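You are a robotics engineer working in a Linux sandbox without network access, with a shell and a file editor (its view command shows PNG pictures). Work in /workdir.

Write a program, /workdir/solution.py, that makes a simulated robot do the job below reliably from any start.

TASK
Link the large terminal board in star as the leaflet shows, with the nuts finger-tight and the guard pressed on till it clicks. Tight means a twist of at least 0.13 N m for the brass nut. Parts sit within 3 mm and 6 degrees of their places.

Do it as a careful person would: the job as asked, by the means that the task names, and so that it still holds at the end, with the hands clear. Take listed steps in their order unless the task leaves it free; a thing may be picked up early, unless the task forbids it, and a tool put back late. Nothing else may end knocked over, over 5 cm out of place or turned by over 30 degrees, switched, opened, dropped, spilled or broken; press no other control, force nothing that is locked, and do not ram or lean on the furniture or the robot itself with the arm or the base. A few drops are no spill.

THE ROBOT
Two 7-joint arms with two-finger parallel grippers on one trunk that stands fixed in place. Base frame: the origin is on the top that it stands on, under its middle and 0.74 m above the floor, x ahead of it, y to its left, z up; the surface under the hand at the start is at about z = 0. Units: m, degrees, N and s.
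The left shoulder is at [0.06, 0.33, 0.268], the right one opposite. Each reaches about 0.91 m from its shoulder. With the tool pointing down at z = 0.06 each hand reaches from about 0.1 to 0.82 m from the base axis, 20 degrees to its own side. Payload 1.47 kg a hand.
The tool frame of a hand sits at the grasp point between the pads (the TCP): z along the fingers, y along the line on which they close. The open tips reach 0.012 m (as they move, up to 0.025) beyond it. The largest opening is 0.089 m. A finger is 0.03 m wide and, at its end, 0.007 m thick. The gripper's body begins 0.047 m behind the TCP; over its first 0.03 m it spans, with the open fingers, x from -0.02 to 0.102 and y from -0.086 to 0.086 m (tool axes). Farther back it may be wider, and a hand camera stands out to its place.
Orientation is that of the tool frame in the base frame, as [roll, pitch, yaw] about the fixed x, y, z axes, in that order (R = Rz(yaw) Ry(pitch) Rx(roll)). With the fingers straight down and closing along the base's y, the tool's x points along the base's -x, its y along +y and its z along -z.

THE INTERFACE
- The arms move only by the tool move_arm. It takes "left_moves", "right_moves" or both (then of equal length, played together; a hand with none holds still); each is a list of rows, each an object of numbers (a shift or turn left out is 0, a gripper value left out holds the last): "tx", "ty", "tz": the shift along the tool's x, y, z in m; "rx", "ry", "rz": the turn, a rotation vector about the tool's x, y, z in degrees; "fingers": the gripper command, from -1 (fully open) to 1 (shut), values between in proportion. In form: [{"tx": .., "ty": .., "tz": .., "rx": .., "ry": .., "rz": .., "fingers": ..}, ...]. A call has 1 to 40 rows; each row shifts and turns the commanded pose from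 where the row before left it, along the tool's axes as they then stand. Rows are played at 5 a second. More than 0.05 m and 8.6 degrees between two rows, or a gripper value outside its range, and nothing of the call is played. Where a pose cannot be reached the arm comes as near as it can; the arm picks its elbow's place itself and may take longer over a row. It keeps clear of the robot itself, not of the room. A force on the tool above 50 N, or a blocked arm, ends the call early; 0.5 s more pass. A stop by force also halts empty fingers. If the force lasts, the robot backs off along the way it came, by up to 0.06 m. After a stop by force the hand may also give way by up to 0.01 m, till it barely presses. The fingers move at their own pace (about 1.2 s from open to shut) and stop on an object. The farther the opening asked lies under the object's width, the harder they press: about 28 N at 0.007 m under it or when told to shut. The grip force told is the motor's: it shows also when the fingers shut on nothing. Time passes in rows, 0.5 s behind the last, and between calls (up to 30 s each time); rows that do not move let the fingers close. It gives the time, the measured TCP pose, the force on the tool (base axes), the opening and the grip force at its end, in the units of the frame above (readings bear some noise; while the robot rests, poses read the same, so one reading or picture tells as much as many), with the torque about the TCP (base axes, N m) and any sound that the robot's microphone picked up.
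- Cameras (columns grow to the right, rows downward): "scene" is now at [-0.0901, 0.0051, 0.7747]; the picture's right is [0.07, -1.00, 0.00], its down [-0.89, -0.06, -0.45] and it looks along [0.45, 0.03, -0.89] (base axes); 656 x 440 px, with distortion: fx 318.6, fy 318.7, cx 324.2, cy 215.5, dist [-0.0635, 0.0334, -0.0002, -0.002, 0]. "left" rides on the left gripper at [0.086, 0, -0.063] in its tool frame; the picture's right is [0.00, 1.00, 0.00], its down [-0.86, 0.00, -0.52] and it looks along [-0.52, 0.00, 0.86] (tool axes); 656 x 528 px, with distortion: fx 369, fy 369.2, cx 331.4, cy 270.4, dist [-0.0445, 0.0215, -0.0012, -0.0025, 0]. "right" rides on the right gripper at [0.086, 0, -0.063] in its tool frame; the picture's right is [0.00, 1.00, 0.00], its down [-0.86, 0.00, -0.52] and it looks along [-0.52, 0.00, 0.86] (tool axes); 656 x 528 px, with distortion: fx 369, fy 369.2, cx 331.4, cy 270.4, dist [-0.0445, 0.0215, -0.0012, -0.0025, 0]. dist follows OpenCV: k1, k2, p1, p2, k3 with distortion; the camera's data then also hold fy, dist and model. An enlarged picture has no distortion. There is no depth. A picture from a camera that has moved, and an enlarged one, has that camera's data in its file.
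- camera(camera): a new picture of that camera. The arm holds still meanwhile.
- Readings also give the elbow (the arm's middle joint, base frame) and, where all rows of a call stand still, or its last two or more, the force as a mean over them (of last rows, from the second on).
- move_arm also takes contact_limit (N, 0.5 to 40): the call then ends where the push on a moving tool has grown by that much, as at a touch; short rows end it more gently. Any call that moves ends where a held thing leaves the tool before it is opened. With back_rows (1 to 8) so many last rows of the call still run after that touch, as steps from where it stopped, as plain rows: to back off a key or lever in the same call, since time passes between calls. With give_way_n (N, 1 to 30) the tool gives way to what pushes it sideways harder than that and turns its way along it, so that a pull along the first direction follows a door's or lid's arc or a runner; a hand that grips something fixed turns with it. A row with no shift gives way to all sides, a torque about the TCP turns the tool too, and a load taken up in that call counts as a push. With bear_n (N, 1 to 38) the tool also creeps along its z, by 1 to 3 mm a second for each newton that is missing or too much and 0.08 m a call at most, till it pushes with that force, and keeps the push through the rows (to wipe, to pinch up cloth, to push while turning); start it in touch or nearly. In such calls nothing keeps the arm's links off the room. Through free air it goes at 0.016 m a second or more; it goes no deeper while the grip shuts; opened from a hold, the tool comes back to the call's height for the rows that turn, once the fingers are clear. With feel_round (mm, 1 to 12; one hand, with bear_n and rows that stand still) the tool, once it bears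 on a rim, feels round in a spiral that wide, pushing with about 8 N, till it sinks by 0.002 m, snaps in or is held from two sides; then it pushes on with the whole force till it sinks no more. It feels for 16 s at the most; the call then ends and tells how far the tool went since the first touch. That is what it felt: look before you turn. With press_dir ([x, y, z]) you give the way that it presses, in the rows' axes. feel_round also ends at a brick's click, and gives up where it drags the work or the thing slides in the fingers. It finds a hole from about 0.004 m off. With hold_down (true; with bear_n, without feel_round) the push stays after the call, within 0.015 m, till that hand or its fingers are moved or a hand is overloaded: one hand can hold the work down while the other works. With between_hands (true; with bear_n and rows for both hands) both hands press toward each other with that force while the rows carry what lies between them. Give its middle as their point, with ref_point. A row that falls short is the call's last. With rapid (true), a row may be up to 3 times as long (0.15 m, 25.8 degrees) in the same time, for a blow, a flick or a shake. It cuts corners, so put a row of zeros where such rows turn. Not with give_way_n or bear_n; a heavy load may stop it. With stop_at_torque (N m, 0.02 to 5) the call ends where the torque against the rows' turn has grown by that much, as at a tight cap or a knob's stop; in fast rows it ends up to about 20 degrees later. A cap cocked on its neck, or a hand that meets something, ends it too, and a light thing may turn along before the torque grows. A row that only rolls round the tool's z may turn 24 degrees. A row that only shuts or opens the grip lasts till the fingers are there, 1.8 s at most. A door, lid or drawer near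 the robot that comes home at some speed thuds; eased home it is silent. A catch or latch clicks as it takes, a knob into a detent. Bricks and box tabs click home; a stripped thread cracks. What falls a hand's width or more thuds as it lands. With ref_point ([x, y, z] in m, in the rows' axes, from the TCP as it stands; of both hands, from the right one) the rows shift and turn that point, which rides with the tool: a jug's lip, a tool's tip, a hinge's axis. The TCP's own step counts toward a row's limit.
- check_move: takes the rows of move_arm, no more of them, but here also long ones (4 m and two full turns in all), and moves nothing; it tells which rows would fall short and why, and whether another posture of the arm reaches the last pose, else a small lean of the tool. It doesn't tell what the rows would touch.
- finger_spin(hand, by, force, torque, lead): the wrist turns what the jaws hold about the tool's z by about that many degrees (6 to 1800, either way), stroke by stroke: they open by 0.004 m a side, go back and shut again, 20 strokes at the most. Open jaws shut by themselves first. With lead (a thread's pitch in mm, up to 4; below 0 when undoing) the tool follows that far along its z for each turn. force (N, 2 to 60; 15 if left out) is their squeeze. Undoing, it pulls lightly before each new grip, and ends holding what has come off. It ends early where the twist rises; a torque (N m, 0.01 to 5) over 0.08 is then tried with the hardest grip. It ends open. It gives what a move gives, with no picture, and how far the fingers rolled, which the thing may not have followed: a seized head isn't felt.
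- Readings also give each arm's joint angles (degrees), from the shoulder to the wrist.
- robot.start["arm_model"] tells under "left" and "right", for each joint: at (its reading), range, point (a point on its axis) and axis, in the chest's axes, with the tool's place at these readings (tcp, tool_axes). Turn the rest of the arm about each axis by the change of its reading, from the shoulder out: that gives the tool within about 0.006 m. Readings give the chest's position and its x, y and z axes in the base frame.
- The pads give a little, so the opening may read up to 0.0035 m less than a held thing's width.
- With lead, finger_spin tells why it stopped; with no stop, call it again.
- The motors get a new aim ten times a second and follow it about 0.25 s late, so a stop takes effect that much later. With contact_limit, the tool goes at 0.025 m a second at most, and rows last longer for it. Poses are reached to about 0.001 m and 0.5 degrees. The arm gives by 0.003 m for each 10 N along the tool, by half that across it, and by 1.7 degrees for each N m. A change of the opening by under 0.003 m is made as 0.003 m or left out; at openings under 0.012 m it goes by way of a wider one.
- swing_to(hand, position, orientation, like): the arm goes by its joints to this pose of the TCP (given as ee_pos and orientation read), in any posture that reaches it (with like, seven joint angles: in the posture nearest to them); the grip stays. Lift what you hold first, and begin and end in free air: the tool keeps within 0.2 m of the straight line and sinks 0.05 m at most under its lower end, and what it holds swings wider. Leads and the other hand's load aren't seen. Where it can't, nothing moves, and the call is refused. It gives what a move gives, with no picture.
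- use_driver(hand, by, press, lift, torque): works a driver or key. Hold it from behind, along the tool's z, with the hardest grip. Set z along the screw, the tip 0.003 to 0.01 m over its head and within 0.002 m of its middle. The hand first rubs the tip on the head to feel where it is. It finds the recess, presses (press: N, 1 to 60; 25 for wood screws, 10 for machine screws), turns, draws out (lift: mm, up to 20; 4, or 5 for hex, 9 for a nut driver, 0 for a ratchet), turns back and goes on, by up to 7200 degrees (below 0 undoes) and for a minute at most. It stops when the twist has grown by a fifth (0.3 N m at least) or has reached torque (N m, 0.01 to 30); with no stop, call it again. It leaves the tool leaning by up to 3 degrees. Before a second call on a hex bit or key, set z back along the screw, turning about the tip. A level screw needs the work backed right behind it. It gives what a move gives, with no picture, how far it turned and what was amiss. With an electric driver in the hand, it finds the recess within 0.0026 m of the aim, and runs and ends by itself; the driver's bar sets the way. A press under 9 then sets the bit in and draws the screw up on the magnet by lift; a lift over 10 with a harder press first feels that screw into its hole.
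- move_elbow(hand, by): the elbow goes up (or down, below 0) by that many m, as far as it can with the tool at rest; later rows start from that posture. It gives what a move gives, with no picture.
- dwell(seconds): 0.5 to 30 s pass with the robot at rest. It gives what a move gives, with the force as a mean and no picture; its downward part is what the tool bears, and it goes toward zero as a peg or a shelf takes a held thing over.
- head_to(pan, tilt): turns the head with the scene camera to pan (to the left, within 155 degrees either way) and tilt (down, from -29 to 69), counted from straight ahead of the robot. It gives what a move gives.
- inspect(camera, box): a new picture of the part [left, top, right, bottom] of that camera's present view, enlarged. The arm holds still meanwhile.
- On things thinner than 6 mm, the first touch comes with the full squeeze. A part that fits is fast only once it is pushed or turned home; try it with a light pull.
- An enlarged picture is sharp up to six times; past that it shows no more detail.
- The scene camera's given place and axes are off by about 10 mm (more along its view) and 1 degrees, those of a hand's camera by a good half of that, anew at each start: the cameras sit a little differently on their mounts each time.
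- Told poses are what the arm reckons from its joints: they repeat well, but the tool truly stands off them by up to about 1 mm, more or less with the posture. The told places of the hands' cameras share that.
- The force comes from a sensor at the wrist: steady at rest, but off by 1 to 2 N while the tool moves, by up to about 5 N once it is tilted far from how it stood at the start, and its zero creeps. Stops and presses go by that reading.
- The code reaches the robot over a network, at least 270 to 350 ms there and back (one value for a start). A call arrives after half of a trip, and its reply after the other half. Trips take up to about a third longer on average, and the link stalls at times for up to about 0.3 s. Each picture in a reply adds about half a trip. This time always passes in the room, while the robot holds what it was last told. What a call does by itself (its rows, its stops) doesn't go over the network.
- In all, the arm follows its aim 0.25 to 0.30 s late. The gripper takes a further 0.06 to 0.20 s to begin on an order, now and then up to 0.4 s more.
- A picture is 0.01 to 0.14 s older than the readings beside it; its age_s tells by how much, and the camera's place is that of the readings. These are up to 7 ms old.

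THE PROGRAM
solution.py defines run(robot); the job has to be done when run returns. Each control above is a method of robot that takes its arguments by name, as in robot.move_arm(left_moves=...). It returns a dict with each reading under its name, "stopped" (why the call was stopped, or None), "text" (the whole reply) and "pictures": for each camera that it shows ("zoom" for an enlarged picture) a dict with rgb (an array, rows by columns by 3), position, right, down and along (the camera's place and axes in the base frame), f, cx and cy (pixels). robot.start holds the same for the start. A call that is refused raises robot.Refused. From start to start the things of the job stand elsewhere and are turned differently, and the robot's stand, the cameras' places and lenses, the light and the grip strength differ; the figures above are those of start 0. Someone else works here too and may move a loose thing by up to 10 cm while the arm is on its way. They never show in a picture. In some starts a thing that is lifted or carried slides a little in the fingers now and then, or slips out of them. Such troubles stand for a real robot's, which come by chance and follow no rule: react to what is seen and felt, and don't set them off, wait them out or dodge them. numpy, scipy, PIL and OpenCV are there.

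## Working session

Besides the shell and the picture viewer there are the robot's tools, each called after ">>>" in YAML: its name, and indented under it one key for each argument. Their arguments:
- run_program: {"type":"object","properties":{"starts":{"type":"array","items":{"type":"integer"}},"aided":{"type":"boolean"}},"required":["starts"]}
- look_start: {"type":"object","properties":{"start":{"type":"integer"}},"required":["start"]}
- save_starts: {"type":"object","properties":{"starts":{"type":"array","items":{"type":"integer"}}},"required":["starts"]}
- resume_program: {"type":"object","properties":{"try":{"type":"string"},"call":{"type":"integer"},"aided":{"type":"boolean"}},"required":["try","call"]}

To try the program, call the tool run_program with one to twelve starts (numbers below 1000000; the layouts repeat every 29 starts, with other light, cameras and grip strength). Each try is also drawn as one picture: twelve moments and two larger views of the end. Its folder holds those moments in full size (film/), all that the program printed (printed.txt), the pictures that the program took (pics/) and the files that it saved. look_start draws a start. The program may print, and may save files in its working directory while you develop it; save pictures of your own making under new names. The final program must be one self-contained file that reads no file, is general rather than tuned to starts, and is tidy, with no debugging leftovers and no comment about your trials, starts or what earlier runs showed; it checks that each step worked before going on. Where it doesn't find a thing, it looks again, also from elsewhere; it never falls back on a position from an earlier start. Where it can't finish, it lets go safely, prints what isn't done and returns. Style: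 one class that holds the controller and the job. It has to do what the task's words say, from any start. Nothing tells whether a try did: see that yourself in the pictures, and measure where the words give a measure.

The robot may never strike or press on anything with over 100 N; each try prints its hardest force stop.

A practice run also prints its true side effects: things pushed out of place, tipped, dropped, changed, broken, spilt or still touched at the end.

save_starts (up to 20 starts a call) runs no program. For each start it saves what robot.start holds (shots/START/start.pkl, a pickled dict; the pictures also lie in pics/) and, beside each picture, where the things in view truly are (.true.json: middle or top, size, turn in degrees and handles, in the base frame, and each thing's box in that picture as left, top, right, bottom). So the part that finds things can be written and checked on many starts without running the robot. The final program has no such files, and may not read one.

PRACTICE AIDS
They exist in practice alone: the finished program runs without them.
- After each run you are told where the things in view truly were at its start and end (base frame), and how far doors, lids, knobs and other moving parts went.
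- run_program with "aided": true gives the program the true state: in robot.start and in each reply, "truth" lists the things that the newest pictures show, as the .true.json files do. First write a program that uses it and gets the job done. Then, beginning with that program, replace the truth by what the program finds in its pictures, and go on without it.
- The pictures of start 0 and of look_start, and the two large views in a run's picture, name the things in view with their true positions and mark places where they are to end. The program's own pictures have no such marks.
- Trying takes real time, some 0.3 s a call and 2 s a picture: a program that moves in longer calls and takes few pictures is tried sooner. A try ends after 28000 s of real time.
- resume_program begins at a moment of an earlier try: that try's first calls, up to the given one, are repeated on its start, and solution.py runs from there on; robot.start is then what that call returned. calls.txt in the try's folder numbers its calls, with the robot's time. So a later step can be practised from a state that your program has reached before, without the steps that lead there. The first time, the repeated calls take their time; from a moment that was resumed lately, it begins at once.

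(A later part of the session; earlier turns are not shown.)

```bash
cd /workdir && cat src/30_vision.py
```

```text
    # -------------------------------------------------------------------- vision

    def look(self, camera, box=None):
        """A view: an undistorted picture with its lens and the told pose of its camera."""
        if box is None:
            picture = self.robot.camera(camera=camera)["pictures"][camera]
        else:
            picture = self.robot.inspect(camera=camera, box=box)["pictures"]["zoom"]
        lens = np.array([[picture["f"], 0, picture["cx"]], [0, picture.get("fy", picture["f"]), picture["cy"]], [0, 0, 1]])
        rgb = np.ascontiguousarray(picture["rgb"], np.uint8)
        if "dist" in picture:
            rgb = cv2.undistort(rgb, lens, np.array(picture["dist"], float))
        return dict(camera=camera, rgb=rgb.astype(np.float32), lens=lens, told=self.told_eye(picture))

    @staticmethod
    def told_eye(picture):
        eye = np.eye(4)
        eye[:3, :3] = Rotation.from_matrix(np.array([picture["right"], picture["down"], picture["along"]]).T).as_matrix()
        eye[:3, 3] = 1000 * np.array(picture["position"])
        return eye

    def eye(self, view):
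        return view["told"] @ self.mount_error[view["camera"]]

    def project(self, view, points):
        seen = self.apply(np.linalg.inv(self.eye(view)), points) @ view["lens"].T
        return seen[..., :2] / np.maximum(seen[..., 2:], 1e-3)

    def on_level(self, view, pixel, z):
        """The point at a height that a pixel looks at."""
        eye = self.eye(view)
        ray = eye[:3, :3] @ np.linalg.solve(view["lens"], [*pixel, 1.0])
        return eye[:3, 3] + ray * (z - eye[2, 3]) / ray[2]

    def scale(self, view, point):
        """Pixels per mm at a point."""
        return view["lens"][0, 0] / max(self.apply(np.linalg.inv(self.eye(view)), point)[2], 1.0)

    def enlarge(self, view, point, radius):
        """An enlarged view of the surroundings of a point; the view itself if that gains little."""
        height, width = view["rgb"].shape[:2]
        half = np.array([width / height, 1]) * max(radius * self.scale(view, point), height / 12)
        if half[1] > height / 2.8:
            return view
        middle = np.clip(self.project(view, point), half, [width, height] - half)
        return self.look(view["camera"], [int(round(v)) for v in (*middle - half, *middle + half)])

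    @staticmethod
    def sample(image, pixels):
        pixels = np.asarray(pixels, np.float32)
        return cv2.remap(image, pixels[..., 0], pixels[..., 1], cv2.INTER_LINEAR, borderMode=cv2.BORDER_REPLICATE)

    def flatten(self, view, frame, half_x, half_y, pixel):
        """The plane z = 0 of a frame as a picture with x up and y to the left, its points, and what of it is in view."""
        xs, ys = (np.arange(round(half / pixel), -round(half / pixel) - 1, -1) * pixel for half in (half_x, half_y))
        points = self.apply(frame, np.stack(np.broadcast_arrays(xs[:, None], ys[None], 0.0), axis=-1))
        pixels = self.project(view, points)
        return self.sample(view["rgb"], pixels), points, self.in_picture(view, pixels)

    @staticmethod
    def in_picture(view, pixels):
        return ((pixels > 2) & (pixels < np.array(view["rgb"].shape[1::-1]) - 3)).all(axis=-1)

    @staticmethod
    def chroma(rgb):
        """Redness and yellowness, which shadows change little."""
        red, green, blue = np.moveaxis(rgb, -1, 0)
        return np.stack([red - green, (red + green) / 2 - blue], axis=-1) / (red + green + blue + 30)[..., None]

    @staticmethod
    def tint(chroma, hue):
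        """How strongly colours point along a hue."""
        along = chroma @ np.array([np.cos(np.radians(hue)), np.sin(np.radians(hue))], np.float32)
        across = chroma @ np.array([-np.sin(np.radians(hue)), np.cos(np.radians(hue))], np.float32)
        return np.clip(along - 1.5 * np.abs(across), 0, 0.16)

    def hidden_by(self, view, solids):
        """A mask of the pixels that boxes, each given with its frame, cover."""
        mask = np.zeros(view["rgb"].shape[:2], np.uint8)
        for frame, bounds in solids:
            points = self.apply(frame, self.box_points(bounds, 40))
            points = points[self.apply(np.linalg.inv(self.eye(view)), points)[:, 2] > 20]
            if len(points) > 2:
                cv2.fillConvexPoly(mask, cv2.convexHull(self.project(view, points).astype(np.int32)), 1)
        return mask

    # -------------------------------------------------------- board and leaflet

    def find_board(self, view):
        """The board's rough pose, by the blue box around its brown block; None if it is not in view."""
        pixel = 4.0
        rgb, points, seen = self.flatten(view, self.pose(400, 0, 36), 420, 600, pixel)
        chroma = self.chroma(rgb)
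        chroma -= np.median(chroma[seen], axis=0)
        colour = np.clip(chroma.sum(axis=-1), -0.2, 0.1) * seen
        x, y = np.meshgrid(*[np.arange(36, -37, -1) * pixel] * 2, indexing="ij")
        best = (0.5, None)
        for yaw in range(-90, 90, 3):
            local = self.apply(self.pose(yaw=-yaw), np.stack([x, y, 0 * x], axis=-1))
            block, box = ((np.abs(local[..., :2]) < half).all(axis=-1) for half in ((53, 70), (79, 97)))
            fit = cv2.matchTemplate(colour, (1.6 * block - box).astype(np.float32), cv2.TM_CCOEFF_NORMED)
            _, score, _, (column, row) = cv2.minMaxLoc(fit)
            if score > best[0]:
                best = (score, self.pose(*points[row + 36, column + 36, :2], yaw=yaw))
        return best[1]

    def find_leaflet(self, view):
        """The frame of the leaflet's sheet, by the pattern of its drawings; None if it is not in view."""
        pixel = 5.0
        z, y = np.meshgrid(np.arange(300, -1, -pixel), np.arange(205, -206, -pixel), indexing="ij")
        ink = sum(dark * ((abs(y - y0) < wide) & (abs(z - z0) < high)) for y0, z0, wide, high, dark in LEAFLET_INK)
        grey = np.log(cv2.GaussianBlur(view["rgb"].sum(axis=-1), (0, 0), 1) + 30)
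        strip = np.stack(np.broadcast_arrays(0.0, np.arange(650, -651, -pixel), z[:, :1]), axis=-1)
        best = (0.45, None)
        for ahead, yaw in itertools.product(range(60, 460, 8), range(-36, 37, 3)):
            frame = self.pose(*self.board[:2, 3], yaw=yaw) @ self.pose(ahead, pitch=LEAFLET_LEAN)
            shown = self.sample(grey, self.project(view, self.apply(frame, strip)))
            _, score, _, (column, _) = cv2.minMaxLoc(cv2.matchTemplate(shown, -ink.astype(np.float32), cv2.TM_CCOEFF_NORMED))
            if score > best[0]:
                best = (score, frame @ self.pose(y=650 - 205 - column * pixel))
        return best[1]

    def make_marks(self):
        """The board's labels and lid screw holes: place in the board frame, picture from above, colour weights."""
        marks, fine = [], 20
        for text, (x, y) in LABELS.items():
            canvas = np.zeros((int(9.25 * fine), int(18.25 * fine)), np.uint8)
            for character, shift in zip(text, (-2.9, LETTER_WIDTH[text[0]] / 2 - 0.1)):
                lines = [np.int32((np.array(line) + (9.125 + shift, 4.625)) * fine) for line in STROKES[character]]
                cv2.polylines(canvas, lines, False, 255, int(1.25 * fine))
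            marks.append(((x, y, BLOCK_TOP), canvas, (0, 0.5, 0.5)))
        for hole in LID_HOLES:
            canvas = np.full((int(10.25 * fine),) * 2, 255, np.uint8)
            marks.append((hole, cv2.circle(canvas, (len(canvas) // 2,) * 2, int(2.7 * fine), 0, -1), (0, 0.3, 0.7)))
        shrink = 1 / (fine * MARK_PIXEL)
        return [(np.array(place, float), cv2.GaussianBlur(cv2.resize(canvas, None, None, shrink, shrink, cv2.INTER_AREA)
                                                          .astype(np.float32), (0, 0), 1), np.float32(weights))
                for place, canvas, weights in marks]

    def sight_marks(self, view, board, reach):
        """The marks that a view shows within a reach of their places: board points and pixels."""
        maps = []
        for place, template, weights in self.marks:
            half = reach + (np.array(template.shape) // 2) * MARK_PIXEL
            rgb, _, seen = self.flatten(view, board @ self.pose(*place), *half, MARK_PIXEL)
            fit = cv2.matchTemplate(rgb @ weights, template, cv2.TM_CCOEFF_NORMED)
            whole = cv2.matchTemplate(np.float32(~seen), np.ones_like(template), cv2.TM_CCORR) < 0.1 * template.size
            maps.append(np.maximum(fit, 0) * whole)
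        slack = np.ones((int(2 * min(reach, 5) / MARK_PIXEL) + 1,) * 2, np.uint8)
        votes = cv2.blur(sum(cv2.dilate(fit, slack) ** 4 for fit in maps), (9, 9))
        near = cv2.dilate(np.uint8(votes == votes.max()), slack) if reach > 5 else 1
        places, pixels = [], []
        for (place, _, _), fit in zip(self.marks, maps):
            _, score, _, (column, row) = cv2.minMaxLoc(fit * near)
            if score > 0.72 and 0 < row < len(fit) - 1 and 0 < column < len(fit) - 1:
                peak = [row + self.vertex(*fit[row - 1:row + 2, column]), column + self.vertex(*fit[row, column - 1:column + 2])]
                shift = (len(fit) // 2 - np.array(peak)) * MARK_PIXEL
                places.append(place)
                pixels.append(self.project(view, self.apply(board, place + [*shift, 0])))
        return np.reshape(places, (-1, 3)), np.reshape(pixels, (-1, 2))

    @staticmethod
    def vertex(before, peak, after):
        """Where between its neighbours the top of a sampled peak lies."""
        return np.clip((after - before) / np.maximum(2 * (2 * peak - before - after), 1e-6), -0.5, 0.5)

    def adjust(self, sightings, board_spread, mount_spread=(1e-3,) * 6):
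        """Fits the board's pose and the camera's seat on its hand to sighted marks; gives the typical miss in pixels."""
        camera, board = sightings[0][0]["camera"], self.board
        spread = np.r_[board_spread, mount_spread]
        mount = self.mount_error[camera]

        def misses(change):
            self.board = board @ self.pose(*change[:4])
            self.mount_error[camera] = mount @ self.pose(*change[4:])
            return np.concatenate([(self.project(view, self.apply(self.board, places)) - pixels).ravel()
                                   for view, places, pixels in sightings])

        result = least_squares(lambda u: np.r_[misses(u * spread), 0.5 * u], np.zeros(10), loss="soft_l1", f_scale=0.7)
        return np.median(np.abs(misses(result.x * spread)))

    # ----------------------------------------------------------------- the parts

    def make_shapes(self):
        """For each kind of part: the corners of its convex pieces, and the edges that show on its top."""
        def ring(radius, z, x=0.0, count=24):
            angles = np.linspace(0, 2 * np.pi, count + 1)
            return np.c_[x + radius * np.cos(angles), radius * np.sin(angles), np.full(count + 1, z)]

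        def sides(*loops):
            return np.concatenate([np.stack([loop[:-1], loop[1:]], axis=1) for loop in loops])

        guard = self.box_points((-Q.gl, Q.gl, -Q.gw, Q.gw, -15.5, Q.gh))
        barrier = np.vstack([self.box_points((-20, 20, -2, 2, -24, 24 - Q.cz)), self.box_points((Q.cx - 20, 20 - Q.cx, -2, 2, -24, 24))])
        return {
            "link": ([np.vstack([ring(Q.lr, z, x) for z in (-1.5, 1.5) for x in (-45, 45)])],
                     sides(*[ring(Q.lh, 1.5, x, 16) for x in (-45, 0, 45)])),
            "nut": ([np.vstack([ring(Q.nr, z) for z in (-5, 5)]), np.vstack([ring(Q.nc, z, count=6) for z in (-Q.nb, Q.nz)])],
                    sides(ring(Q.nr, 5), ring(Q.ni, 5))),
            "barrier": ([barrier], barrier[[[1, 3], [9, 11], [13, 15], [5, 7]]]),
            "guard": ([guard], sides(guard[[1, 3, 7, 5, 1]])),
        }

    def edge_points(self, view, kind, pose, resting):
        """Points on the part's outline and top edges, and a second set a little farther along each edge."""
        def dots(segments):
            for a, b in segments:
                length = np.linalg.norm(b - a)
                count = max(1, round(np.sqrt(length) * 1.6)) if length > 0.1 else 0
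                for i in range(count):
                    yield a + (b - a) * (i + 0.5) / count, a + (b - a) * ((i + 0.5) / count + 0.1 / length)

        def pixels(points):
            return np.float32(self.project(view, self.apply(pose, points)))

        pieces, lines = self.shapes[kind]
        hulls = [corners[cv2.convexHull(pixels(corners), returnPoints=False).ravel()] for corners in pieces]
        pairs = list(dots(lines))
        for hull in hulls:
            others = [pixels(other) for other in hulls if other is not hull]
            pairs += [pair for pair in dots(zip(hull, np.roll(hull, 1, axis=0)))
                      if all(cv2.pointPolygonTest(other, pixels(pair[0]).tolist(), False) < 0 for other in others)]
        pairs = np.array(pairs)
        if resting and "sunk" in PARTS[kind] and pose[2, 2] > 0.9:
            pairs = pairs[pairs[:, 0, 2] > PARTS[kind]["sunk"] - PARTS[kind]["size"][2] / 2]
        return pairs[:, 0], pairs[:, 1]

    def features(self, rgb):
        light = np.log(rgb.sum(axis=-1, keepdims=True) + 60)
        return cv2.GaussianBlur(np.dstack([7 * self.chroma(rgb), light]), (0, 0), 0.8)

    def edge_pixels(self, view, pose, points, onward):
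        """Where edge points lie in the picture, and the edges' normals there."""
        pixels = self.project(view, self.apply(pose, points))
        along = self.project(view, self.apply(pose, onward)) - pixels
        return pixels, along[:, ::-1] * (1, -1) / np.linalg.norm(along, axis=1, keepdims=True)

    def scan(self, view, kind, pose, resting, axes, step):
        """The few best poses out of a grid round a pose; axes gives the values for x, y, z, yaw, pitch and roll."""
        grid = np.array(list(itertools.product(*axes)), float)
        points, onward = self.edge_points(view, kind, pose, resting)
        normals = np.float32(self.edge_pixels(view, pose, points, onward)[1])
        shrink = min(1.0, 1.6 / (step * self.scale(view, pose[:3, 3])))
        features = self.features(cv2.resize(view["rgb"], None, None, shrink, shrink, cv2.INTER_AREA))
        turns = Rotation.from_euler("ZYX", grid[:, 3:], degrees=True).as_matrix()
        pixels = self.project(view, self.apply(pose, points @ turns.transpose(0, 2, 1) + grid[:, None, :3]))
        pixels = (pixels + 0.5) * shrink - 0.5
        contrast = np.linalg.norm(self.sample(features, pixels + normals) - self.sample(features, pixels - normals), axis=-1)
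        score, best = (contrast / (contrast + 0.25)).mean(axis=1), []
        for _ in range(3):
            best.append(pose @ self.pose(*grid[score.argmax()]))
            score[np.linalg.norm(pixels - pixels[score.argmax()], axis=-1).mean(axis=1) < 1.5] = -1
        return best

    def refine(self, view, kind, pose, resting, spread, reach):
        """Draws a part's pose onto the edges in a view. Gives the share of its edges that show there, and the pose."""
        if "features" not in view:
            view["features"] = self.features(view["rgb"])
        spread, unknown, moved = np.array(spread, float), np.zeros(6), pose
        scale = self.scale(view, pose[:3, 3])
        tight = max(0.25 * scale, 0.9)
        for width in np.geomspace(max(reach * scale, tight), tight, 4):
            points, onward = self.edge_points(view, kind, moved, resting)
            pixels, normals = self.edge_pixels(view, moved, points, onward)
            offsets = np.arange(-np.ceil(2 * width) - 1, np.ceil(2 * width) + 1.5)
            line = pixels[:, None] + normals[:, None] * offsets[:, None]
            inner, outer = (self.sample(view["features"], line + s * normals[:, None]) for s in (-1, 1))
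            contrast = np.linalg.norm(outer - inner, axis=-1) * self.in_picture(view, line)
            middle = contrast[:, 1:-1]
            peaks = (middle >= contrast[:, :-2]) & (middle >= contrast[:, 2:])
            merit = peaks * middle / (middle + 0.25) * np.exp(-0.5 * (offsets[1:-1] / width) ** 2)
            index, rows = merit.argmax(axis=1) + 1, np.arange(len(points))
            found = offsets[index] + self.vertex(*(contrast[rows, index + i] for i in (-1, 0, 1)))
            weight = np.clip(contrast[rows, index] / 0.08 - 0.5, 0, 1) * peaks.any(axis=1)

            def misses(u):
                shift = self.project(view, self.apply(pose @ self.pose(*u * spread), points)) - pixels
                return np.r_[weight * ((shift * normals).sum(axis=1) - found) * 2 / width, 0.5 * u]

            unknown = least_squares(misses, unknown, loss="cauchy", max_nfev=8).x
            moved = pose @ self.pose(*unknown * spread)
        return float(np.mean(weight * np.exp(-0.25 * misses(unknown)[:-6] ** 2))), moved

    def spot(self, view, kind, solids):
        """Points on the bench, outside of given solids, that have a part's colour; the likeliest first."""
        part, pixel = PARTS[kind], 2.0
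        frame = self.pose(self.board[0, 3] + 30, 0, part["lying"][0][2])
        rgb, points, seen = self.flatten(view, frame, 400, 620, pixel)
        chroma = self.chroma(rgb)
        ground = cv2.medianBlur(np.uint8(np.clip(np.dstack([chroma, chroma[..., 0]]) * 400 + 128, 0, 255)), 61)
        free = seen & (self.sample(self.hidden_by(view, solids), self.project(view, points)) == 0)
        tint = self.tint(chroma - (ground[..., :2] - np.float32(127.5)) / 400, part["hue"]) * free
        strength = cv2.GaussianBlur(tint, (0, 0), max(part["size"]) / 4.5 / pixel)
        peaks = np.argwhere((strength == cv2.dilate(strength, np.ones((9, 9), np.uint8))) & (strength > 0.012))
        return [points[row, column] for row, column in sorted(peaks, key=lambda p: -strength[tuple(p)])]

    def match(self, view, kind, point):
        """How well a resting part fits the view near a point (0 to 1), and its pose."""
        part = PARTS[kind]
        length, scale = max(part["size"]), self.scale(view, point)
        shrink = min(1.0, 70 / (length * scale))
        chroma = self.chroma(cv2.resize(view["rgb"], None, None, shrink, shrink, cv2.INTER_AREA))
        tint = np.pad(self.tint(chroma - np.median(chroma, axis=(0, 1)), part["hue"]), 1)
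        half, reach = int(0.8 * length * scale * shrink), int((0.3 * length + 4) * scale * shrink)
        fits = []
        for pitch, roll, z in part["lying"]:
            pixel, tried = self.project(view, point), []
            for _ in range(2):
                centre, tried = self.on_level(view, pixel, z), []
                window = cv2.getRectSubPix(tint, (2 * (half + reach) + 1,) * 2, tuple((pixel + 0.5) * shrink + 0.5))
                for yaw in range(0, 180 if pitch else part["period"], 5):
                    corners = self.apply(self.pose(*centre, yaw, pitch, roll), np.vstack(self.shapes[kind][0]))
                    if "sunk" in part and not roll:
                        corners[:, 2] = np.maximum(corners[:, 2], corners[:, 2].min() + part["sunk"])
                    outline = cv2.convexHull(np.int32(((self.project(view, corners) - pixel) * shrink + half) * 16))
                    shape = cv2.fillConvexPoly(np.zeros((2 * half + 1,) * 2, np.float32), outline, 1, cv2.LINE_8, 4)
                    _, score, _, place = cv2.minMaxLoc(cv2.matchTemplate(window, shape, cv2.TM_CCOEFF_NORMED))
                    tried.append((score, yaw, pixel + (np.array(place) - reach) / shrink))
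                score, yaw, pixel = max(tried, key=lambda entry: entry[0])
            rough, step = self.pose(*self.on_level(view, pixel, z), yaw), 0.4 + length / 110
            shifts, turns = np.arange(-4, 5) * step, np.arange(-5, 6) * min(6, 115 * step / length)
            along = np.arange(-10, 11) * step if length > 100 else shifts
            for start in self.scan(view, kind, rough, True, (along, shifts, [0], turns, [0], [0]), step):
                share, pose = self.refine(view, kind, start, True, (5, 5, 0.01, 10, 0.01, 0.01), step)
                fits.append((share * min(1.0, max(score, 0) / 0.65) ** 2, pose))
        return max(fits, key=lambda fit: fit[0])
```

```bash
cd /workdir && cat src/exp_collect.py tmp/off.py tmp/t2.py; cat tmp/lay.py
```

```text
import pickle
class X:
    def __init__(self, robot):
        self.robot=robot; self.reading=robot.start; self.heard=[]; self.log=[]
        self.shoulder={s:1000*np.array(robot.start['arm_model'][s]['point'][0][:2]) for s in SIDES}
#INCLUDE 10_geom 20_motion
    def at(self,s,r,az,z=360,tw=0):
        return self.pose(*(self.shoulder[s]+r*np.array([np.cos(np.radians(az)),np.sin(np.radians(az))])),z,az+180+tw)
    def swing(self,s,g,like):
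        yaw,pitch,roll=self.coords(g@TOOL_TO_HAND)[3:]
        self.call('swing_to',hand=s,position=list(g[:3,3]/1000),orientation=[roll,pitch,yaw],like=like)
        print('swing',s,self.coords(self.hand(s)).round(),self.reading['stopped'],self.reading[s+'_joint angles'],self.reading['time'])
    def park(self,s):
        h=self.hand(s); r,az=self.polar(s,h)
        self.move(s,self.raised(h,360-h[2,3]),self.at(s,min(max(r,260),320),az,tw=np.clip(self.twist(s,h),-150,150)),gap=88.8)
        self.swing(s,self.at(s,410,76*SIDES[s]),[80,10,-155,110,3,85,-5])
    def ready(self,s):
        self.swing(s,self.at(s,310,-25*SIDES[s]),[25,-34,0,126,0,88,0])
    def goto(self,s,g,h=150):
        st=list(self.routes(s,self.hand(s),g,h))[0]
        r=self.move(s,*st); print('goto',s,self.coords(self.hand(s)).round(),r,self.reading[s+'_joint angles'],self.reading['time'])
    def shot(self,tag,cam,box=None):
        r=self.robot.camera(camera=cam) if box is None else self.robot.inspect(camera=cam,box=[int(b) for b in box])
        p=r['pictures'][cam if box is None else 'zoom']
        self.log.append(dict(tag=tag,cam=cam,pic=p,truth=r.get('truth'),reading={k:v for k,v in self.reading.items() if k not in('pictures','truth')}))
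        return r
    def test(self,s,name,x,y,z,yaws,leans):
        for yaw in yaws:
            for lean in leans:
                g=self.pose(x,y,z-25,yaw,lean)@self.pose(z=25)
                tw=self.twist(s,g)
                if abs(tw)>160: continue
                w=self.apply(g,[0,0,250]); rw=np.hypot(*(w[:2]-self.shoulder[s]))
                if rw<150 or rw>760: continue
                look=g@self.pose(z=80)
                st=list(self.routes(s,self.hand(s),look,150))[0]+[g]
                rows=self.rows(self.path(s,st,step=400.,turn=90.))
                t=self.robot.check_move(**{s+'_moves':rows})['text']
                print(name,s,'yaw',yaw,'lean',lean,'tw %.0f rw %.0f'%(tw,rw),'n',len(rows),t.replace('hand would fall short','').replace('of the arm reaches the last pose','ok').replace('no clear posture reaches the last pose from here','no')[:220])
def run(robot):
    x=X(robot)
    for s in SIDES: x.park(s)
    T=x.shot('scene','scene')['truth']
    for box in ([140,90,340,240],[320,90,520,240],[140,220,340,370],[320,220,520,370]): x.shot('tile','scene',box)
    link=[t for t in T if t['name']=='star link'][0]
    B=np.array(link['centre'][:2])*1000+[20,-210]
    for s in SIDES:
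        x.ready(s)
        if abs(B[0]-210)<5 and abs(B[1])<5:
            if s=='left':
                x.test(s,'bar9',145,-258,62,[0,180],[0,15,-15]); x.test(s,'guard8',176,-279,36,[5,185],[0])
            else:
                x.test(s,'nut25',145,263,27,[34,154,214,274],[0]); x.test(s,'link13',190,260,38,[0,180],[0])
                x.test(s,'bar9',145,-258,62,[0,180],[35,-35,42,-42]); x.test(s,'bar9+',153,-258,66,[0,180],[28,-28]); x.test(s,'bar9n',145,-202,62,[0,180],[0,15,-15])
        az=x.polar(s,x.pose(*B))[1]
        for tw in (-100,0,100):
            x.goto(s,x.pose(*B,165,az+180+tw*SIDES[s])); x.shot('cal',s)
        x.goto(s,x.pose(B[0]-25,B[1]+40*SIDES[s],125,az+180+40*SIDES[s])); x.shot('cal',s)
        for t in T:
            if t['name']=='leaflet': continue
            c=np.array(t['centre'])*1000
            if ('left' if c[1]>B[1]-30 else 'right')!=s: continue
            yaw=t['yaw']+(90 if 'barrier' in t['name'] else 0)
            opts=[x.pose(c[0]+3,c[1]-2,c[2]+(110 if 'barrier' in t['name'] else 100),yaw+k+(17 if 'nut' in t['name'] else 3)) for k in (range(0,360,60) if 'nut' in t['name'] else (0,180))]
            opts=[o for o in opts if x.apply(o,[-110,0,0])[0]<max(B[0]+150,o[0,3])] or opts
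            g=min(opts,key=lambda o:abs(x.twist(s,o)))
            if x.polar(s,g)[0]<170 or not x.reachable(s,list(x.routes(s,x.hand(s),g,150))[0]): continue
            x.goto(s,g); p=x.shot(t['name'],s)['pictures'][s]
            if 'nut' in t['name']:
                q=np.array([p['right'],p['down'],p['along']])@(c/1000-p['position']); u,v=q[:2]/q[2]*p['f']+[p['cx'],p['cy']]
                x.shot('nutzoom',s,[u-75,v-60,u+75,v+60])
        if s=='left': x.park(s)
    pickle.dump(dict(start={k:v for k,v in robot.start.items()},log=x.log,B=B,T=T),open('log.pkl','wb'))
import sys,pickle,cv2,time,numpy as np
sys.path.insert(0,'/workdir'); import build
np.set_printoptions(precision=2,suppress=True,linewidth=200)
src=build.expand('00_head')+build.expand('01_const')+'class V:\n'+''.join(build.expand(n) for n in ('10_geom','20_motion','30_vision'))
exec(compile(src,'/tmp/vis.py','exec')); open('/tmp/vis.py','w').write(src)
class Q: gl=60.5;gw=15.5;gh=15.5;cz=5;cx=5;lr=11;lh=5.5;nr=8.4;ni=6.5;nc=9.8;nz=4;nb=4
class R:
    def camera(s,camera): return {'pictures':{camera:s.pic}}
    def inspect(s,camera,box): return {'pictures':{'zoom':s.pic}}
def make():
    v=V(); v.robot=R(); v.mount_error={c:np.eye(4) for c in('scene','left','right')}; v.marks=v.make_marks(); v.shapes=v.make_shapes(); return v
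def view(v,pic,cam): v.robot.pic=pic; return v.look(cam)
def mont(ims,cols,out,w=656,h=528):
    ims=[cv2.resize(np.uint8(np.clip(i,0,255))[:,:,::-1],(w,h),interpolation=cv2.INTER_AREA) for i in ims]
    while len(ims)%cols: ims.append(np.zeros_like(ims[0]))
    cv2.imwrite(out,np.vstack([np.hstack(ims[i:i+cols]) for i in range(0,len(ims),cols)]))
def overlay(v,vw,kind,pose,pad=0.75,rest=True,txt=''):
    P,_=v.edge_points(vw,kind,pose,rest); uv=v.project(vw,v.apply(pose,P)); c=(uv.max(0)+uv.min(0))/2; h=int(np.ptp(uv,axis=0).max()*pad)+4
    k=160/h; M=np.array([[k,0,160-k*c[0]],[0,k,160-k*c[1]]]); im=cv2.warpAffine(vw['rgb'],M,(320,320),flags=cv2.INTER_CUBIC).clip(0,255).astype(np.uint8)
    for p in uv@M[:,:2].T+M[:,2]: cv2.circle(im,(int(round(p[0])),int(round(p[1]))),1,(255,0,255),-1)
    cv2.putText(im,txt,(3,14),0,.45,(255,255,0),1); return im
KIND={'star link':'link','brass nut':'nut','phase barrier':'barrier','finger guard':'guard'}
from off import *
ims=[];res={}
for s in [9,21,16,27,10,4]:
    v=make()
    D=pickle.load(open(f'/workdir/runs/011_start{s}/log.pkl','rb')); e=D['log'][0]; sv=view(v,e['pic'],'scene')
    v.board=b0=v.find_board(sv)
    for cam in('left','right'):
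        vs=[view(v,e['pic'],cam) for e in D['log'] if e['tag']=='cal' and e['cam']==cam]; S=[];t=time.time()
        for i,vw in enumerate(vs):
            S.append((vw,*v.sight_marks(vw,v.board,30 if i==0 else 15))); n0=[len(x[1]) for x in S]
            v.adjust(S,(15,15,1e-3,3),(6,6,6,.8,.8,.8))
        S=[(vw,*v.sight_marks(vw,v.board,2)) for vw in vs]
        m=v.adjust(S,(15,15,1e-3,3),(6,6,6,.8,.8,.8))
        flip=len(v.sight_marks(vs[0],v.board@v.pose(yaw=180),30)[0])
        print(s,cam,n0,[len(x[1]) for x in S],flip,'miss %.2f'%m,v.coords(v.board)[[0,1,3]]-[*D['B'],0],v.coords(v.mount_error[cam]),'%.1fs'%(time.time()-t))
        bb=v.board
        for vw,P,uv in S:
            v.board=bb; v.adjust([(vw,P,uv)],(1,1,1,.3))
            for p,q in zip(P,uv):
                w=v.apply(np.linalg.inv(v.board),v.on_level(vw,q,p[2]+v.board[2,3])); e=v.apply(np.linalg.inv(v.board),v.eye(vw)[:3,3]); res.setdefault(tuple(p),[]).append([*(w-p)[:2],*((p-e)[:2]/(e-p)[2])])
        v.board=bb
        for e in D['log']:
            if e['cam']!=cam or e['tag']=='cal': continue
            if e['tag']!='nutzoom':
                vw=view(v,e['pic'],cam); kind=KIND[e['tag']]; h=np.array(e['reading'][cam+'_ee_pos'])*1000
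                tr=min([t for t in D['T'] if t['name']==e['tag']],key=lambda t:np.linalg.norm(np.array(t['centre'][:2])*1000-h[:2]))
                c=np.array(tr['centre'])*1000; t=time.time()
                sp=v.spot(vw,kind,[(v.board,b) for b in BOARD_SOLIDS]); pt=min(sp,key=lambda p:np.linalg.norm(p-c))
            else: vw=view(v,e['pic'],cam)
            pose,q=v.match(vw,kind,pt); k=v.coords(pose)
            print('   ',e['tag'],len(sp),'spot',(pt-c).round(),'q %.2f'%q,k[:3]-c,'%.1f'%v.wrap(k[3]-tr['yaw']-(90 if kind=='barrier' else 0),PARTS[kind]['period']),'%.1fs'%(time.time()-t))
            if e['tag']!='brass nut': ims.append(overlay(v,vw,kind,pose,txt=f'{s} {q:.2f}'))
for p,r in res.items():
    r=np.array(r); A=np.zeros((len(r),2,3));A[:,0,0]=1;A[:,1,1]=1;A[:,:,2]=r[:,2:]
    print(np.array(p),len(r),np.linalg.lstsq(A.reshape(-1,3),r[:,:2].ravel(),rcond=None)[0],r[:,:2].std(0))
mont(ims,8,'/workdir/tmp/a.png',240,240)
LAY= [(0, 'star link', 0.34, 0.21, 0.0), (0, 'phase barrier', 0.295, -0.202, -90.0), (0, 'phase barrier', 0.295, -0.258, -90.0), (0, 'brass nut', 0.169, 0.073, -92.0), (0, 'brass nut', 0.417, 0.145, 162.0), (0, 'brass nut', 0.293, 0.428, 112.0), (0, 'finger guard', 0.42, -0.245, 51.0), (1, 'star link', 0.34, 0.21, 0.0), (1, 'phase barrier', 0.295, -0.202, -90.0), (1, 'phase barrier', 0.295, -0.258, -90.0), (1, 'brass nut', 0.328, 0.378, -171.0), (1, 'brass nut', 0.154, 0.057, 142.0), (1, 'brass nut', 0.489, 0.15, -111.0), (1, 'finger guard', 0.219, -0.117, -82.0), (2, 'star link', 0.24, 0.11, 0.0), (2, 'phase barrier', 0.195, -0.302, -90.0), (2, 'phase barrier', 0.195, -0.358, -90.0), (2, 'brass nut', 0.062, -0.057, 81.0), (2, 'brass nut', 0.174, 0.051, 59.0), (2, 'brass nut', 0.429, -0.019, 13.0), (2, 'finger guard', 0.376, -0.329, -10.0),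 (3, 'star link', 0.29, 0.11, 0.0), (3, 'phase barrier', 0.245, -0.302, -90.0), (3, 'phase barrier', 0.245, -0.358, -90.0), (3, 'brass nut', 0.265, 0.196, 107.0), (3, 'brass nut', 0.341, 0.301, 31.0), (3, 'brass nut', 0.214, 0.162, 124.0), (3, 'finger guard', 0.225, -0.445, -13.0), (4, 'star link', 0.34, 0.11, 0.0), (4, 'phase barrier', 0.295, -0.302, -90.0), (4, 'phase barrier', 0.295, -0.358, -90.0), (4, 'brass nut', 0.371, 0.182, 174.0), (4, 'brass nut', 0.241, -0.031, -27.0), (4, 'brass nut', 0.489, -0.022, -68.0), (4, 'finger guard', 0.393, -0.305, 55.0), (5, 'star link', 0.34, 0.21, 0.0), (5, 'phase barrier', 0.295, -0.202, -90.0), (5, 'phase barrier', 0.295, -0.258, -90.0), (5, 'brass nut', 0.228, 0.2, 95.0), (5, 'brass nut', 0.278, 0.306, -11.0), (5, 'brass nut', 0.185, 0.109, 152.0), (5, 'finger guard', 0.133, -0.112, 174.0), (6, 'star link', 0.24, 0.11, 0.0), (6, 'phase barrier', 0.195, -0.302, -90.0), (6, 'phase barrier', 0.195, -0.358, -90.0), (6, 'brass nut', 0.188, 0.05, -31.0), (6, 'brass nut', 0.42, -0.011, -6.0), (6, 'brass nut', 0.082, 0.058, 110.0), (6, 'finger guard', 0.425, -0.249, 56.0), (7, 'star link', 0.34, 0.16, 0.0), (7, 'phase barrier', 0.295, -0.252, -90.0), (7, 'phase barrier', 0.295, -0.308, -90.0), (7, 'brass nut', 0.365, 0.326, -147.0), (7, 'brass nut', 0.412, 0.383, 9.0), (7, 'brass nut', 0.332, 0.103, -103.0), (7, 'finger guard', 0.322, -0.386, 153.0), (8, 'star link', 0.34, 0.162, 1.0), (8, 'phase barrier', 0.295, -0.252, -90.0), (8, 'phase barrier', 0.295, -0.308, -90.0), (8, 'brass nut', 0.233, 0.039, 88.0), (8, 'brass nut', 0.344, 0.287, -90.0), (8, 'brass nut', 0.202, -0.038, 117.0), (8, 'finger guard', 0.176, -0.279, -175.0), (9, 'star link', 0.19, 0.21, 0.0), (9, 'phase barrier', 0.145, -0.202, -90.0), (9, 'phase barrier', 0.145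, -0.258, -90.0), (9, 'brass nut', 0.294, 0.277, -85.0), (9, 'brass nut', 0.322, 0.164, 100.0), (9, 'brass nut', 0.204, 0.318, 70.0), (9, 'finger guard', 0.039, -0.151, -152.0), (10, 'star link', 0.29, 0.21, 0.0), (10, 'phase barrier', 0.245, -0.202, -90.0), (10, 'phase barrier', 0.245, -0.258, -90.0), (10, 'brass nut', 0.385, 0.193, -134.0), (10, 'brass nut', 0.203, 0.234, 72.0), (10, 'brass nut', 0.317, 0.158, -78.0), (10, 'finger guard', 0.131, -0.021, -146.0), (11, 'star link', 0.29, 0.16, 0.0), (11, 'phase barrier', 0.245, -0.252, -90.0), (11, 'phase barrier', 0.245, -0.308, -90.0), (11, 'brass nut', 0.139, -0.015, -87.0), (11, 'brass nut', 0.14, 0.108, -10.0), (11, 'brass nut', 0.348, 0.343, 104.0), (11, 'finger guard', 0.446, -0.043, -76.0), (12, 'star link', 0.29, 0.16, 0.0), (12, 'phase barrier', 0.245, -0.252, -90.0), (12, 'phase barrier', 0.245, -0.308, -90.0), (12, 'brass nut', 0.17, -0.119, -112.0), (12, 'brass nut', 0.302, 0.113, -120.0), (12, 'brass nut', 0.43, 0.022, 41.0), (12, 'finger guard', 0.339, -0.359, -173.0), (13, 'star link', 0.19, 0.26, 0.0), (13, 'phase barrier', 0.145, -0.152, -90.0), (13, 'phase barrier', 0.145, -0.208, -90.0), (13, 'brass nut', 0.24, 0.184, 65.0), (13, 'brass nut', 0.149, 0.184, 62.0), (13, 'finger guard', 0.362, -0.178, 0.0), (14, 'star link', 0.34, 0.26, 0.0), (14, 'phase barrier', 0.295, -0.152, -90.0), (14, 'phase barrier', 0.295, -0.208, -90.0), (14, 'brass nut', 0.495, 0.41, 31.0), (14, 'brass nut', 0.464, 0.187, -36.0), (14, 'brass nut', 0.334, 0.399, 9.0), (14, 'finger guard', 0.53, 0.005, 19.0), (15, 'star link', 0.34, 0.11, 0.0), (15, 'phase barrier', 0.295, -0.302, -90.0), (15, 'phase barrier', 0.295, -0.358, -90.0), (15, 'brass nut', 0.301, 0.194, 39.0), (15, 'brass nut', 0.467, 0.058, 46.0), (15, 'brass nut', 0.38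, 0.198, 130.0), (15, 'finger guard', 0.519, -0.425, -178.0), (16, 'star link', 0.34, 0.06, 0.0), (16, 'phase barrier', 0.295, -0.352, -90.0), (16, 'phase barrier', 0.295, -0.408, -90.0), (16, 'brass nut', 0.302, 0.114, -166.0), (16, 'brass nut', 0.188, 0.09, -164.0), (16, 'brass nut', 0.483, -0.117, 30.0), (16, 'finger guard', 0.452, -0.361, -167.0), (17, 'star link', 0.34, 0.26, 0.0), (17, 'phase barrier', 0.295, -0.152, -90.0), (17, 'phase barrier', 0.295, -0.208, -90.0), (17, 'brass nut', 0.183, 0.055, -43.0), (17, 'brass nut', 0.252, 0.249, -70.0), (17, 'brass nut', 0.388, 0.323, 96.0), (17, 'finger guard', 0.41, -0.152, 45.0), (18, 'star link', 0.34, 0.11, 0.0), (18, 'phase barrier', 0.295, -0.302, -90.0), (18, 'phase barrier', 0.295, -0.358, -90.0), (18, 'brass nut', 0.427, 0.217, -45.0), (18, 'brass nut', 0.208, -0.022, 152.0), (18, 'brass nut', 0.486, 0.036, -94.0), (18, 'finger guard', 0.472, -0.396, -99.0), (19, 'star link', 0.34, 0.21, 0.0), (19, 'phase barrier', 0.295, -0.202, -90.0), (19, 'phase barrier', 0.295, -0.258, -90.0), (19, 'brass nut', 0.437, 0.18, 36.0), (19, 'brass nut', 0.45, 0.279, -75.0), (19, 'brass nut', 0.228, 0.036, -96.0), (19, 'finger guard', 0.104, -0.053, 64.0), (20, 'star link', 0.24, 0.16, 0.0), (20, 'phase barrier', 0.195, -0.252, -90.0), (20, 'phase barrier', 0.195, -0.308, -90.0), (20, 'brass nut', 0.354, 0.139, -48.0), (20, 'brass nut', 0.281, 0.212, 165.0), (20, 'brass nut', 0.209, 0.114, -42.0), (20, 'finger guard', 0.344, -0.334, 157.0), (21, 'star link', 0.24, 0.11, 0.0), (21, 'phase barrier', 0.195, -0.302, -90.0), (21, 'phase barrier', 0.195, -0.358, -90.0), (21, 'brass nut', 0.128, 0.01, -172.0), (21, 'brass nut', 0.355, 0.165, 118.0), (21, 'brass nut', 0.262, 0.065, 128.0), (21, 'finger guard', 0.388, -0.322, 31.0), (22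, 'star link', 0.34, 0.06, 0.0), (22, 'phase barrier', 0.295, -0.352, -90.0), (22, 'phase barrier', 0.295, -0.408, -90.0), (22, 'brass nut', 0.263, 0.128, 150.0), (22, 'brass nut', 0.346, 0.112, 128.0), (22, 'brass nut', 0.174, -0.07, 4.0), (22, 'finger guard', 0.357, -0.52, -6.0), (23, 'star link', 0.29, 0.16, 0.0), (23, 'phase barrier', 0.245, -0.252, -90.0), (23, 'phase barrier', 0.245, -0.308, -90.0), (23, 'brass nut', 0.533, 0.055, -170.0), (23, 'brass nut', 0.488, 0.064, -73.0), (23, 'brass nut', 0.297, 0.291, 101.0), (23, 'finger guard', 0.145, -0.175, -60.0), (24, 'star link', 0.24, 0.16, 0.0), (24, 'phase barrier', 0.195, -0.252, -90.0), (24, 'phase barrier', 0.195, -0.308, -90.0), (24, 'brass nut', 0.374, 0.092, 63.0), (24, 'brass nut', 0.251, 0.268, -178.0), (24, 'brass nut', 0.154, 0.117, -17.0), (24, 'finger guard', 0.081, -0.115, 140.0), (25, 'star link', 0.34, 0.21, 0.0), (25, 'phase barrier', 0.295, -0.202, -90.0), (25, 'phase barrier', 0.295, -0.258, -90.0), (25, 'brass nut', 0.208, 0.212, 115.0), (25, 'brass nut', 0.145, 0.263, -146.0), (25, 'brass nut', 0.485, 0.283, -96.0), (25, 'finger guard', 0.144, -0.09, -17.0), (26, 'star link', 0.34, 0.21, 0.0), (26, 'phase barrier', 0.295, -0.202, -90.0), (26, 'phase barrier', 0.295, -0.258, -90.0), (26, 'brass nut', 0.194, 0.213, -70.0), (26, 'brass nut', 0.221, 0.062, 103.0), (26, 'brass nut', 0.538, 0.051, -78.0), (26, 'finger guard', 0.41, -0.288, -137.0), (27, 'star link', 0.29, 0.16, 0.0), (27, 'phase barrier', 0.245, -0.252, -90.0), (27, 'phase barrier', 0.245, -0.308, -90.0), (27, 'brass nut', 0.43, 0.124, 21.0), (27, 'brass nut', 0.217, 0.258, -9.0), (27, 'finger guard', 0.296, -0.195, -177.0), (28, 'star link', 0.19, 0.21, 0.0), (28, 'phase barrier', 0.145, -0.202, -90.0), (28, 'phase barrier', 0.145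, -0.258, -90.0), (28, 'brass nut', 0.269, 0.141, -132.0), (28, 'brass nut', 0.195, 0.143, 90.0), (28, 'brass nut', 0.232, 0.264, -104.0), (28, 'finger guard', 0.297, -0.279, -154.0)]
```

View /workdir/start0/pics/000_scene.png

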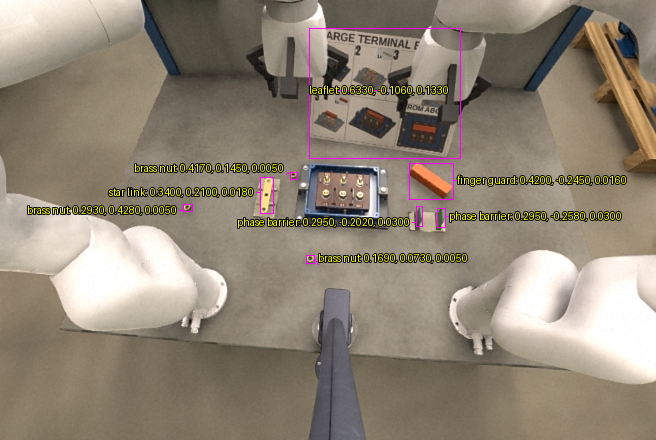

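```bash
cd /workdir && ls runs/011_start9 runs/011_start9/pics runs/007_start1 runs/008_start1 runs/008_start1/pics; cat shots/0/pics/*scene*.true.json | head -60
```

```text
runs/007_start1:
calls.txt
film
film.png
pics
printed.txt
solution.py

runs/008_start1:
calls.txt
film
film.png
pics
printed.txt
solution.py

runs/008_start1/pics:
052_zoom.json
052_zoom.png
057_left.json
057_left.png
065_left.json
065_left.png
070_left.json
070_left.png
076_left.json
076_left.png
082_left.json
082_left.png
083_zoom.json
083_zoom.png
087_right.json
087_right.png
093_right.json
093_right.png
098_right.json
098_right.png
100_right.json
100_right.png
102_right.json
102_right.png
106_right.json
106_right.png
109_right.json
109_right.png
114_right.json
114_right.png
118_right.json
118_right.png
121_right.json
121_right.png
123_right.json
123_right.png
125_right.json
125_right.png
127_right.json
127_right.png
129_right.json
129_right.png

runs/011_start9:
calls.txt
film
film.png
log.pkl
pics
printed.txt
solution.py

runs/011_start9/pics:
000_left.json
000_left.png
000_right.json
000_right.png
000_scene.json
000_scene.png
007_scene.json
007_scene.png
008_zoom.json
008_zoom.png
009_zoom.json
009_zoom.png
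010_zoom.json
010_zoom.png
011_zoom.json
011_zoom.png
024_left.json
024_left.png
026_left.json
026_left.png
029_left.json
029_left.png
031_left.json
031_left.png
035_left.json
035_left.png
038_left.json
038_left.png
039_zoom.json
039_zoom.png
043_left.json
043_left.png
044_zoom.json
044_zoom.png
069_right.json
069_right.png
071_right.json
071_right.png
074_right.json
074_right.png
076_right.json
076_right.png
080_right.json
080_right.png
{"time_s": 0.0, "things": [{"name": "star link", "centre": [0.34, 0.21, 0.018], "size": [0.112, 0.022, 0.003], "yaw": 0.0, "tilt": 0, "foot_top_z": [0.016, 0.019], "box": [260, 177, 273, 213]}, {"name": "phase barrier", "centre": [0.295, -0.202, 0.03], "size": [0.004, 0.04, 0.048], "yaw": -90.0, "tilt": 0, "foot_top_z": [0.006, 0.054], "box": [416, 206, 422, 226]}, {"name": "phase barrier", "centre": [0.295, -0.258, 0.03], "size": [0.004, 0.04, 0.048], "yaw": -90.0, "tilt": 0, "foot_top_z": [0.006, 0.054], "box": [437, 208, 445, 227]}, {"name": "brass nut", "centre": [0.169, 0.073, 0.005], "size": [0.02, 0.017, 0.01], "yaw": -92.0, "tilt": 0, "foot_top_z": [0.0, 0.01], "box": [306, 255, 314, 263]}, {"name": "brass nut", "centre": [0.417, 0.145, 0.005], "size": [0.02, 0.017, 0.01], "yaw": 162.0, "tilt": 0, "foot_top_z": [0.0, 0.01], "box": [290, 172, 297, 179]}, {"name": "brass nut", "centre": [0.293, 0.428, 0.005], "size": [0.02, 0.017, 0.01], "yaw": 112.0, "tilt": 0, "foot_top_z": [0.0, 0.01], "box": [183, 204, 192, 211]}, {"name": "finger guard", "centre": [0.42, -0.245, 0.016], "size": [0.121, 0.031, 0.031], "yaw": 51.0, "tilt": 0, "foot_top_z": [0.0, 0.031], "box": [409, 163, 453, 199]}, {"name": "leaflet", "centre": [0.633, -0.106, 0.133], "size": [0.42, 0.193, 0.265], "yaw": -97.0, "tilt": 0, "foot_top_z": [0.0, 0.265], "box": [309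, 28, 460, 158]}]}
```

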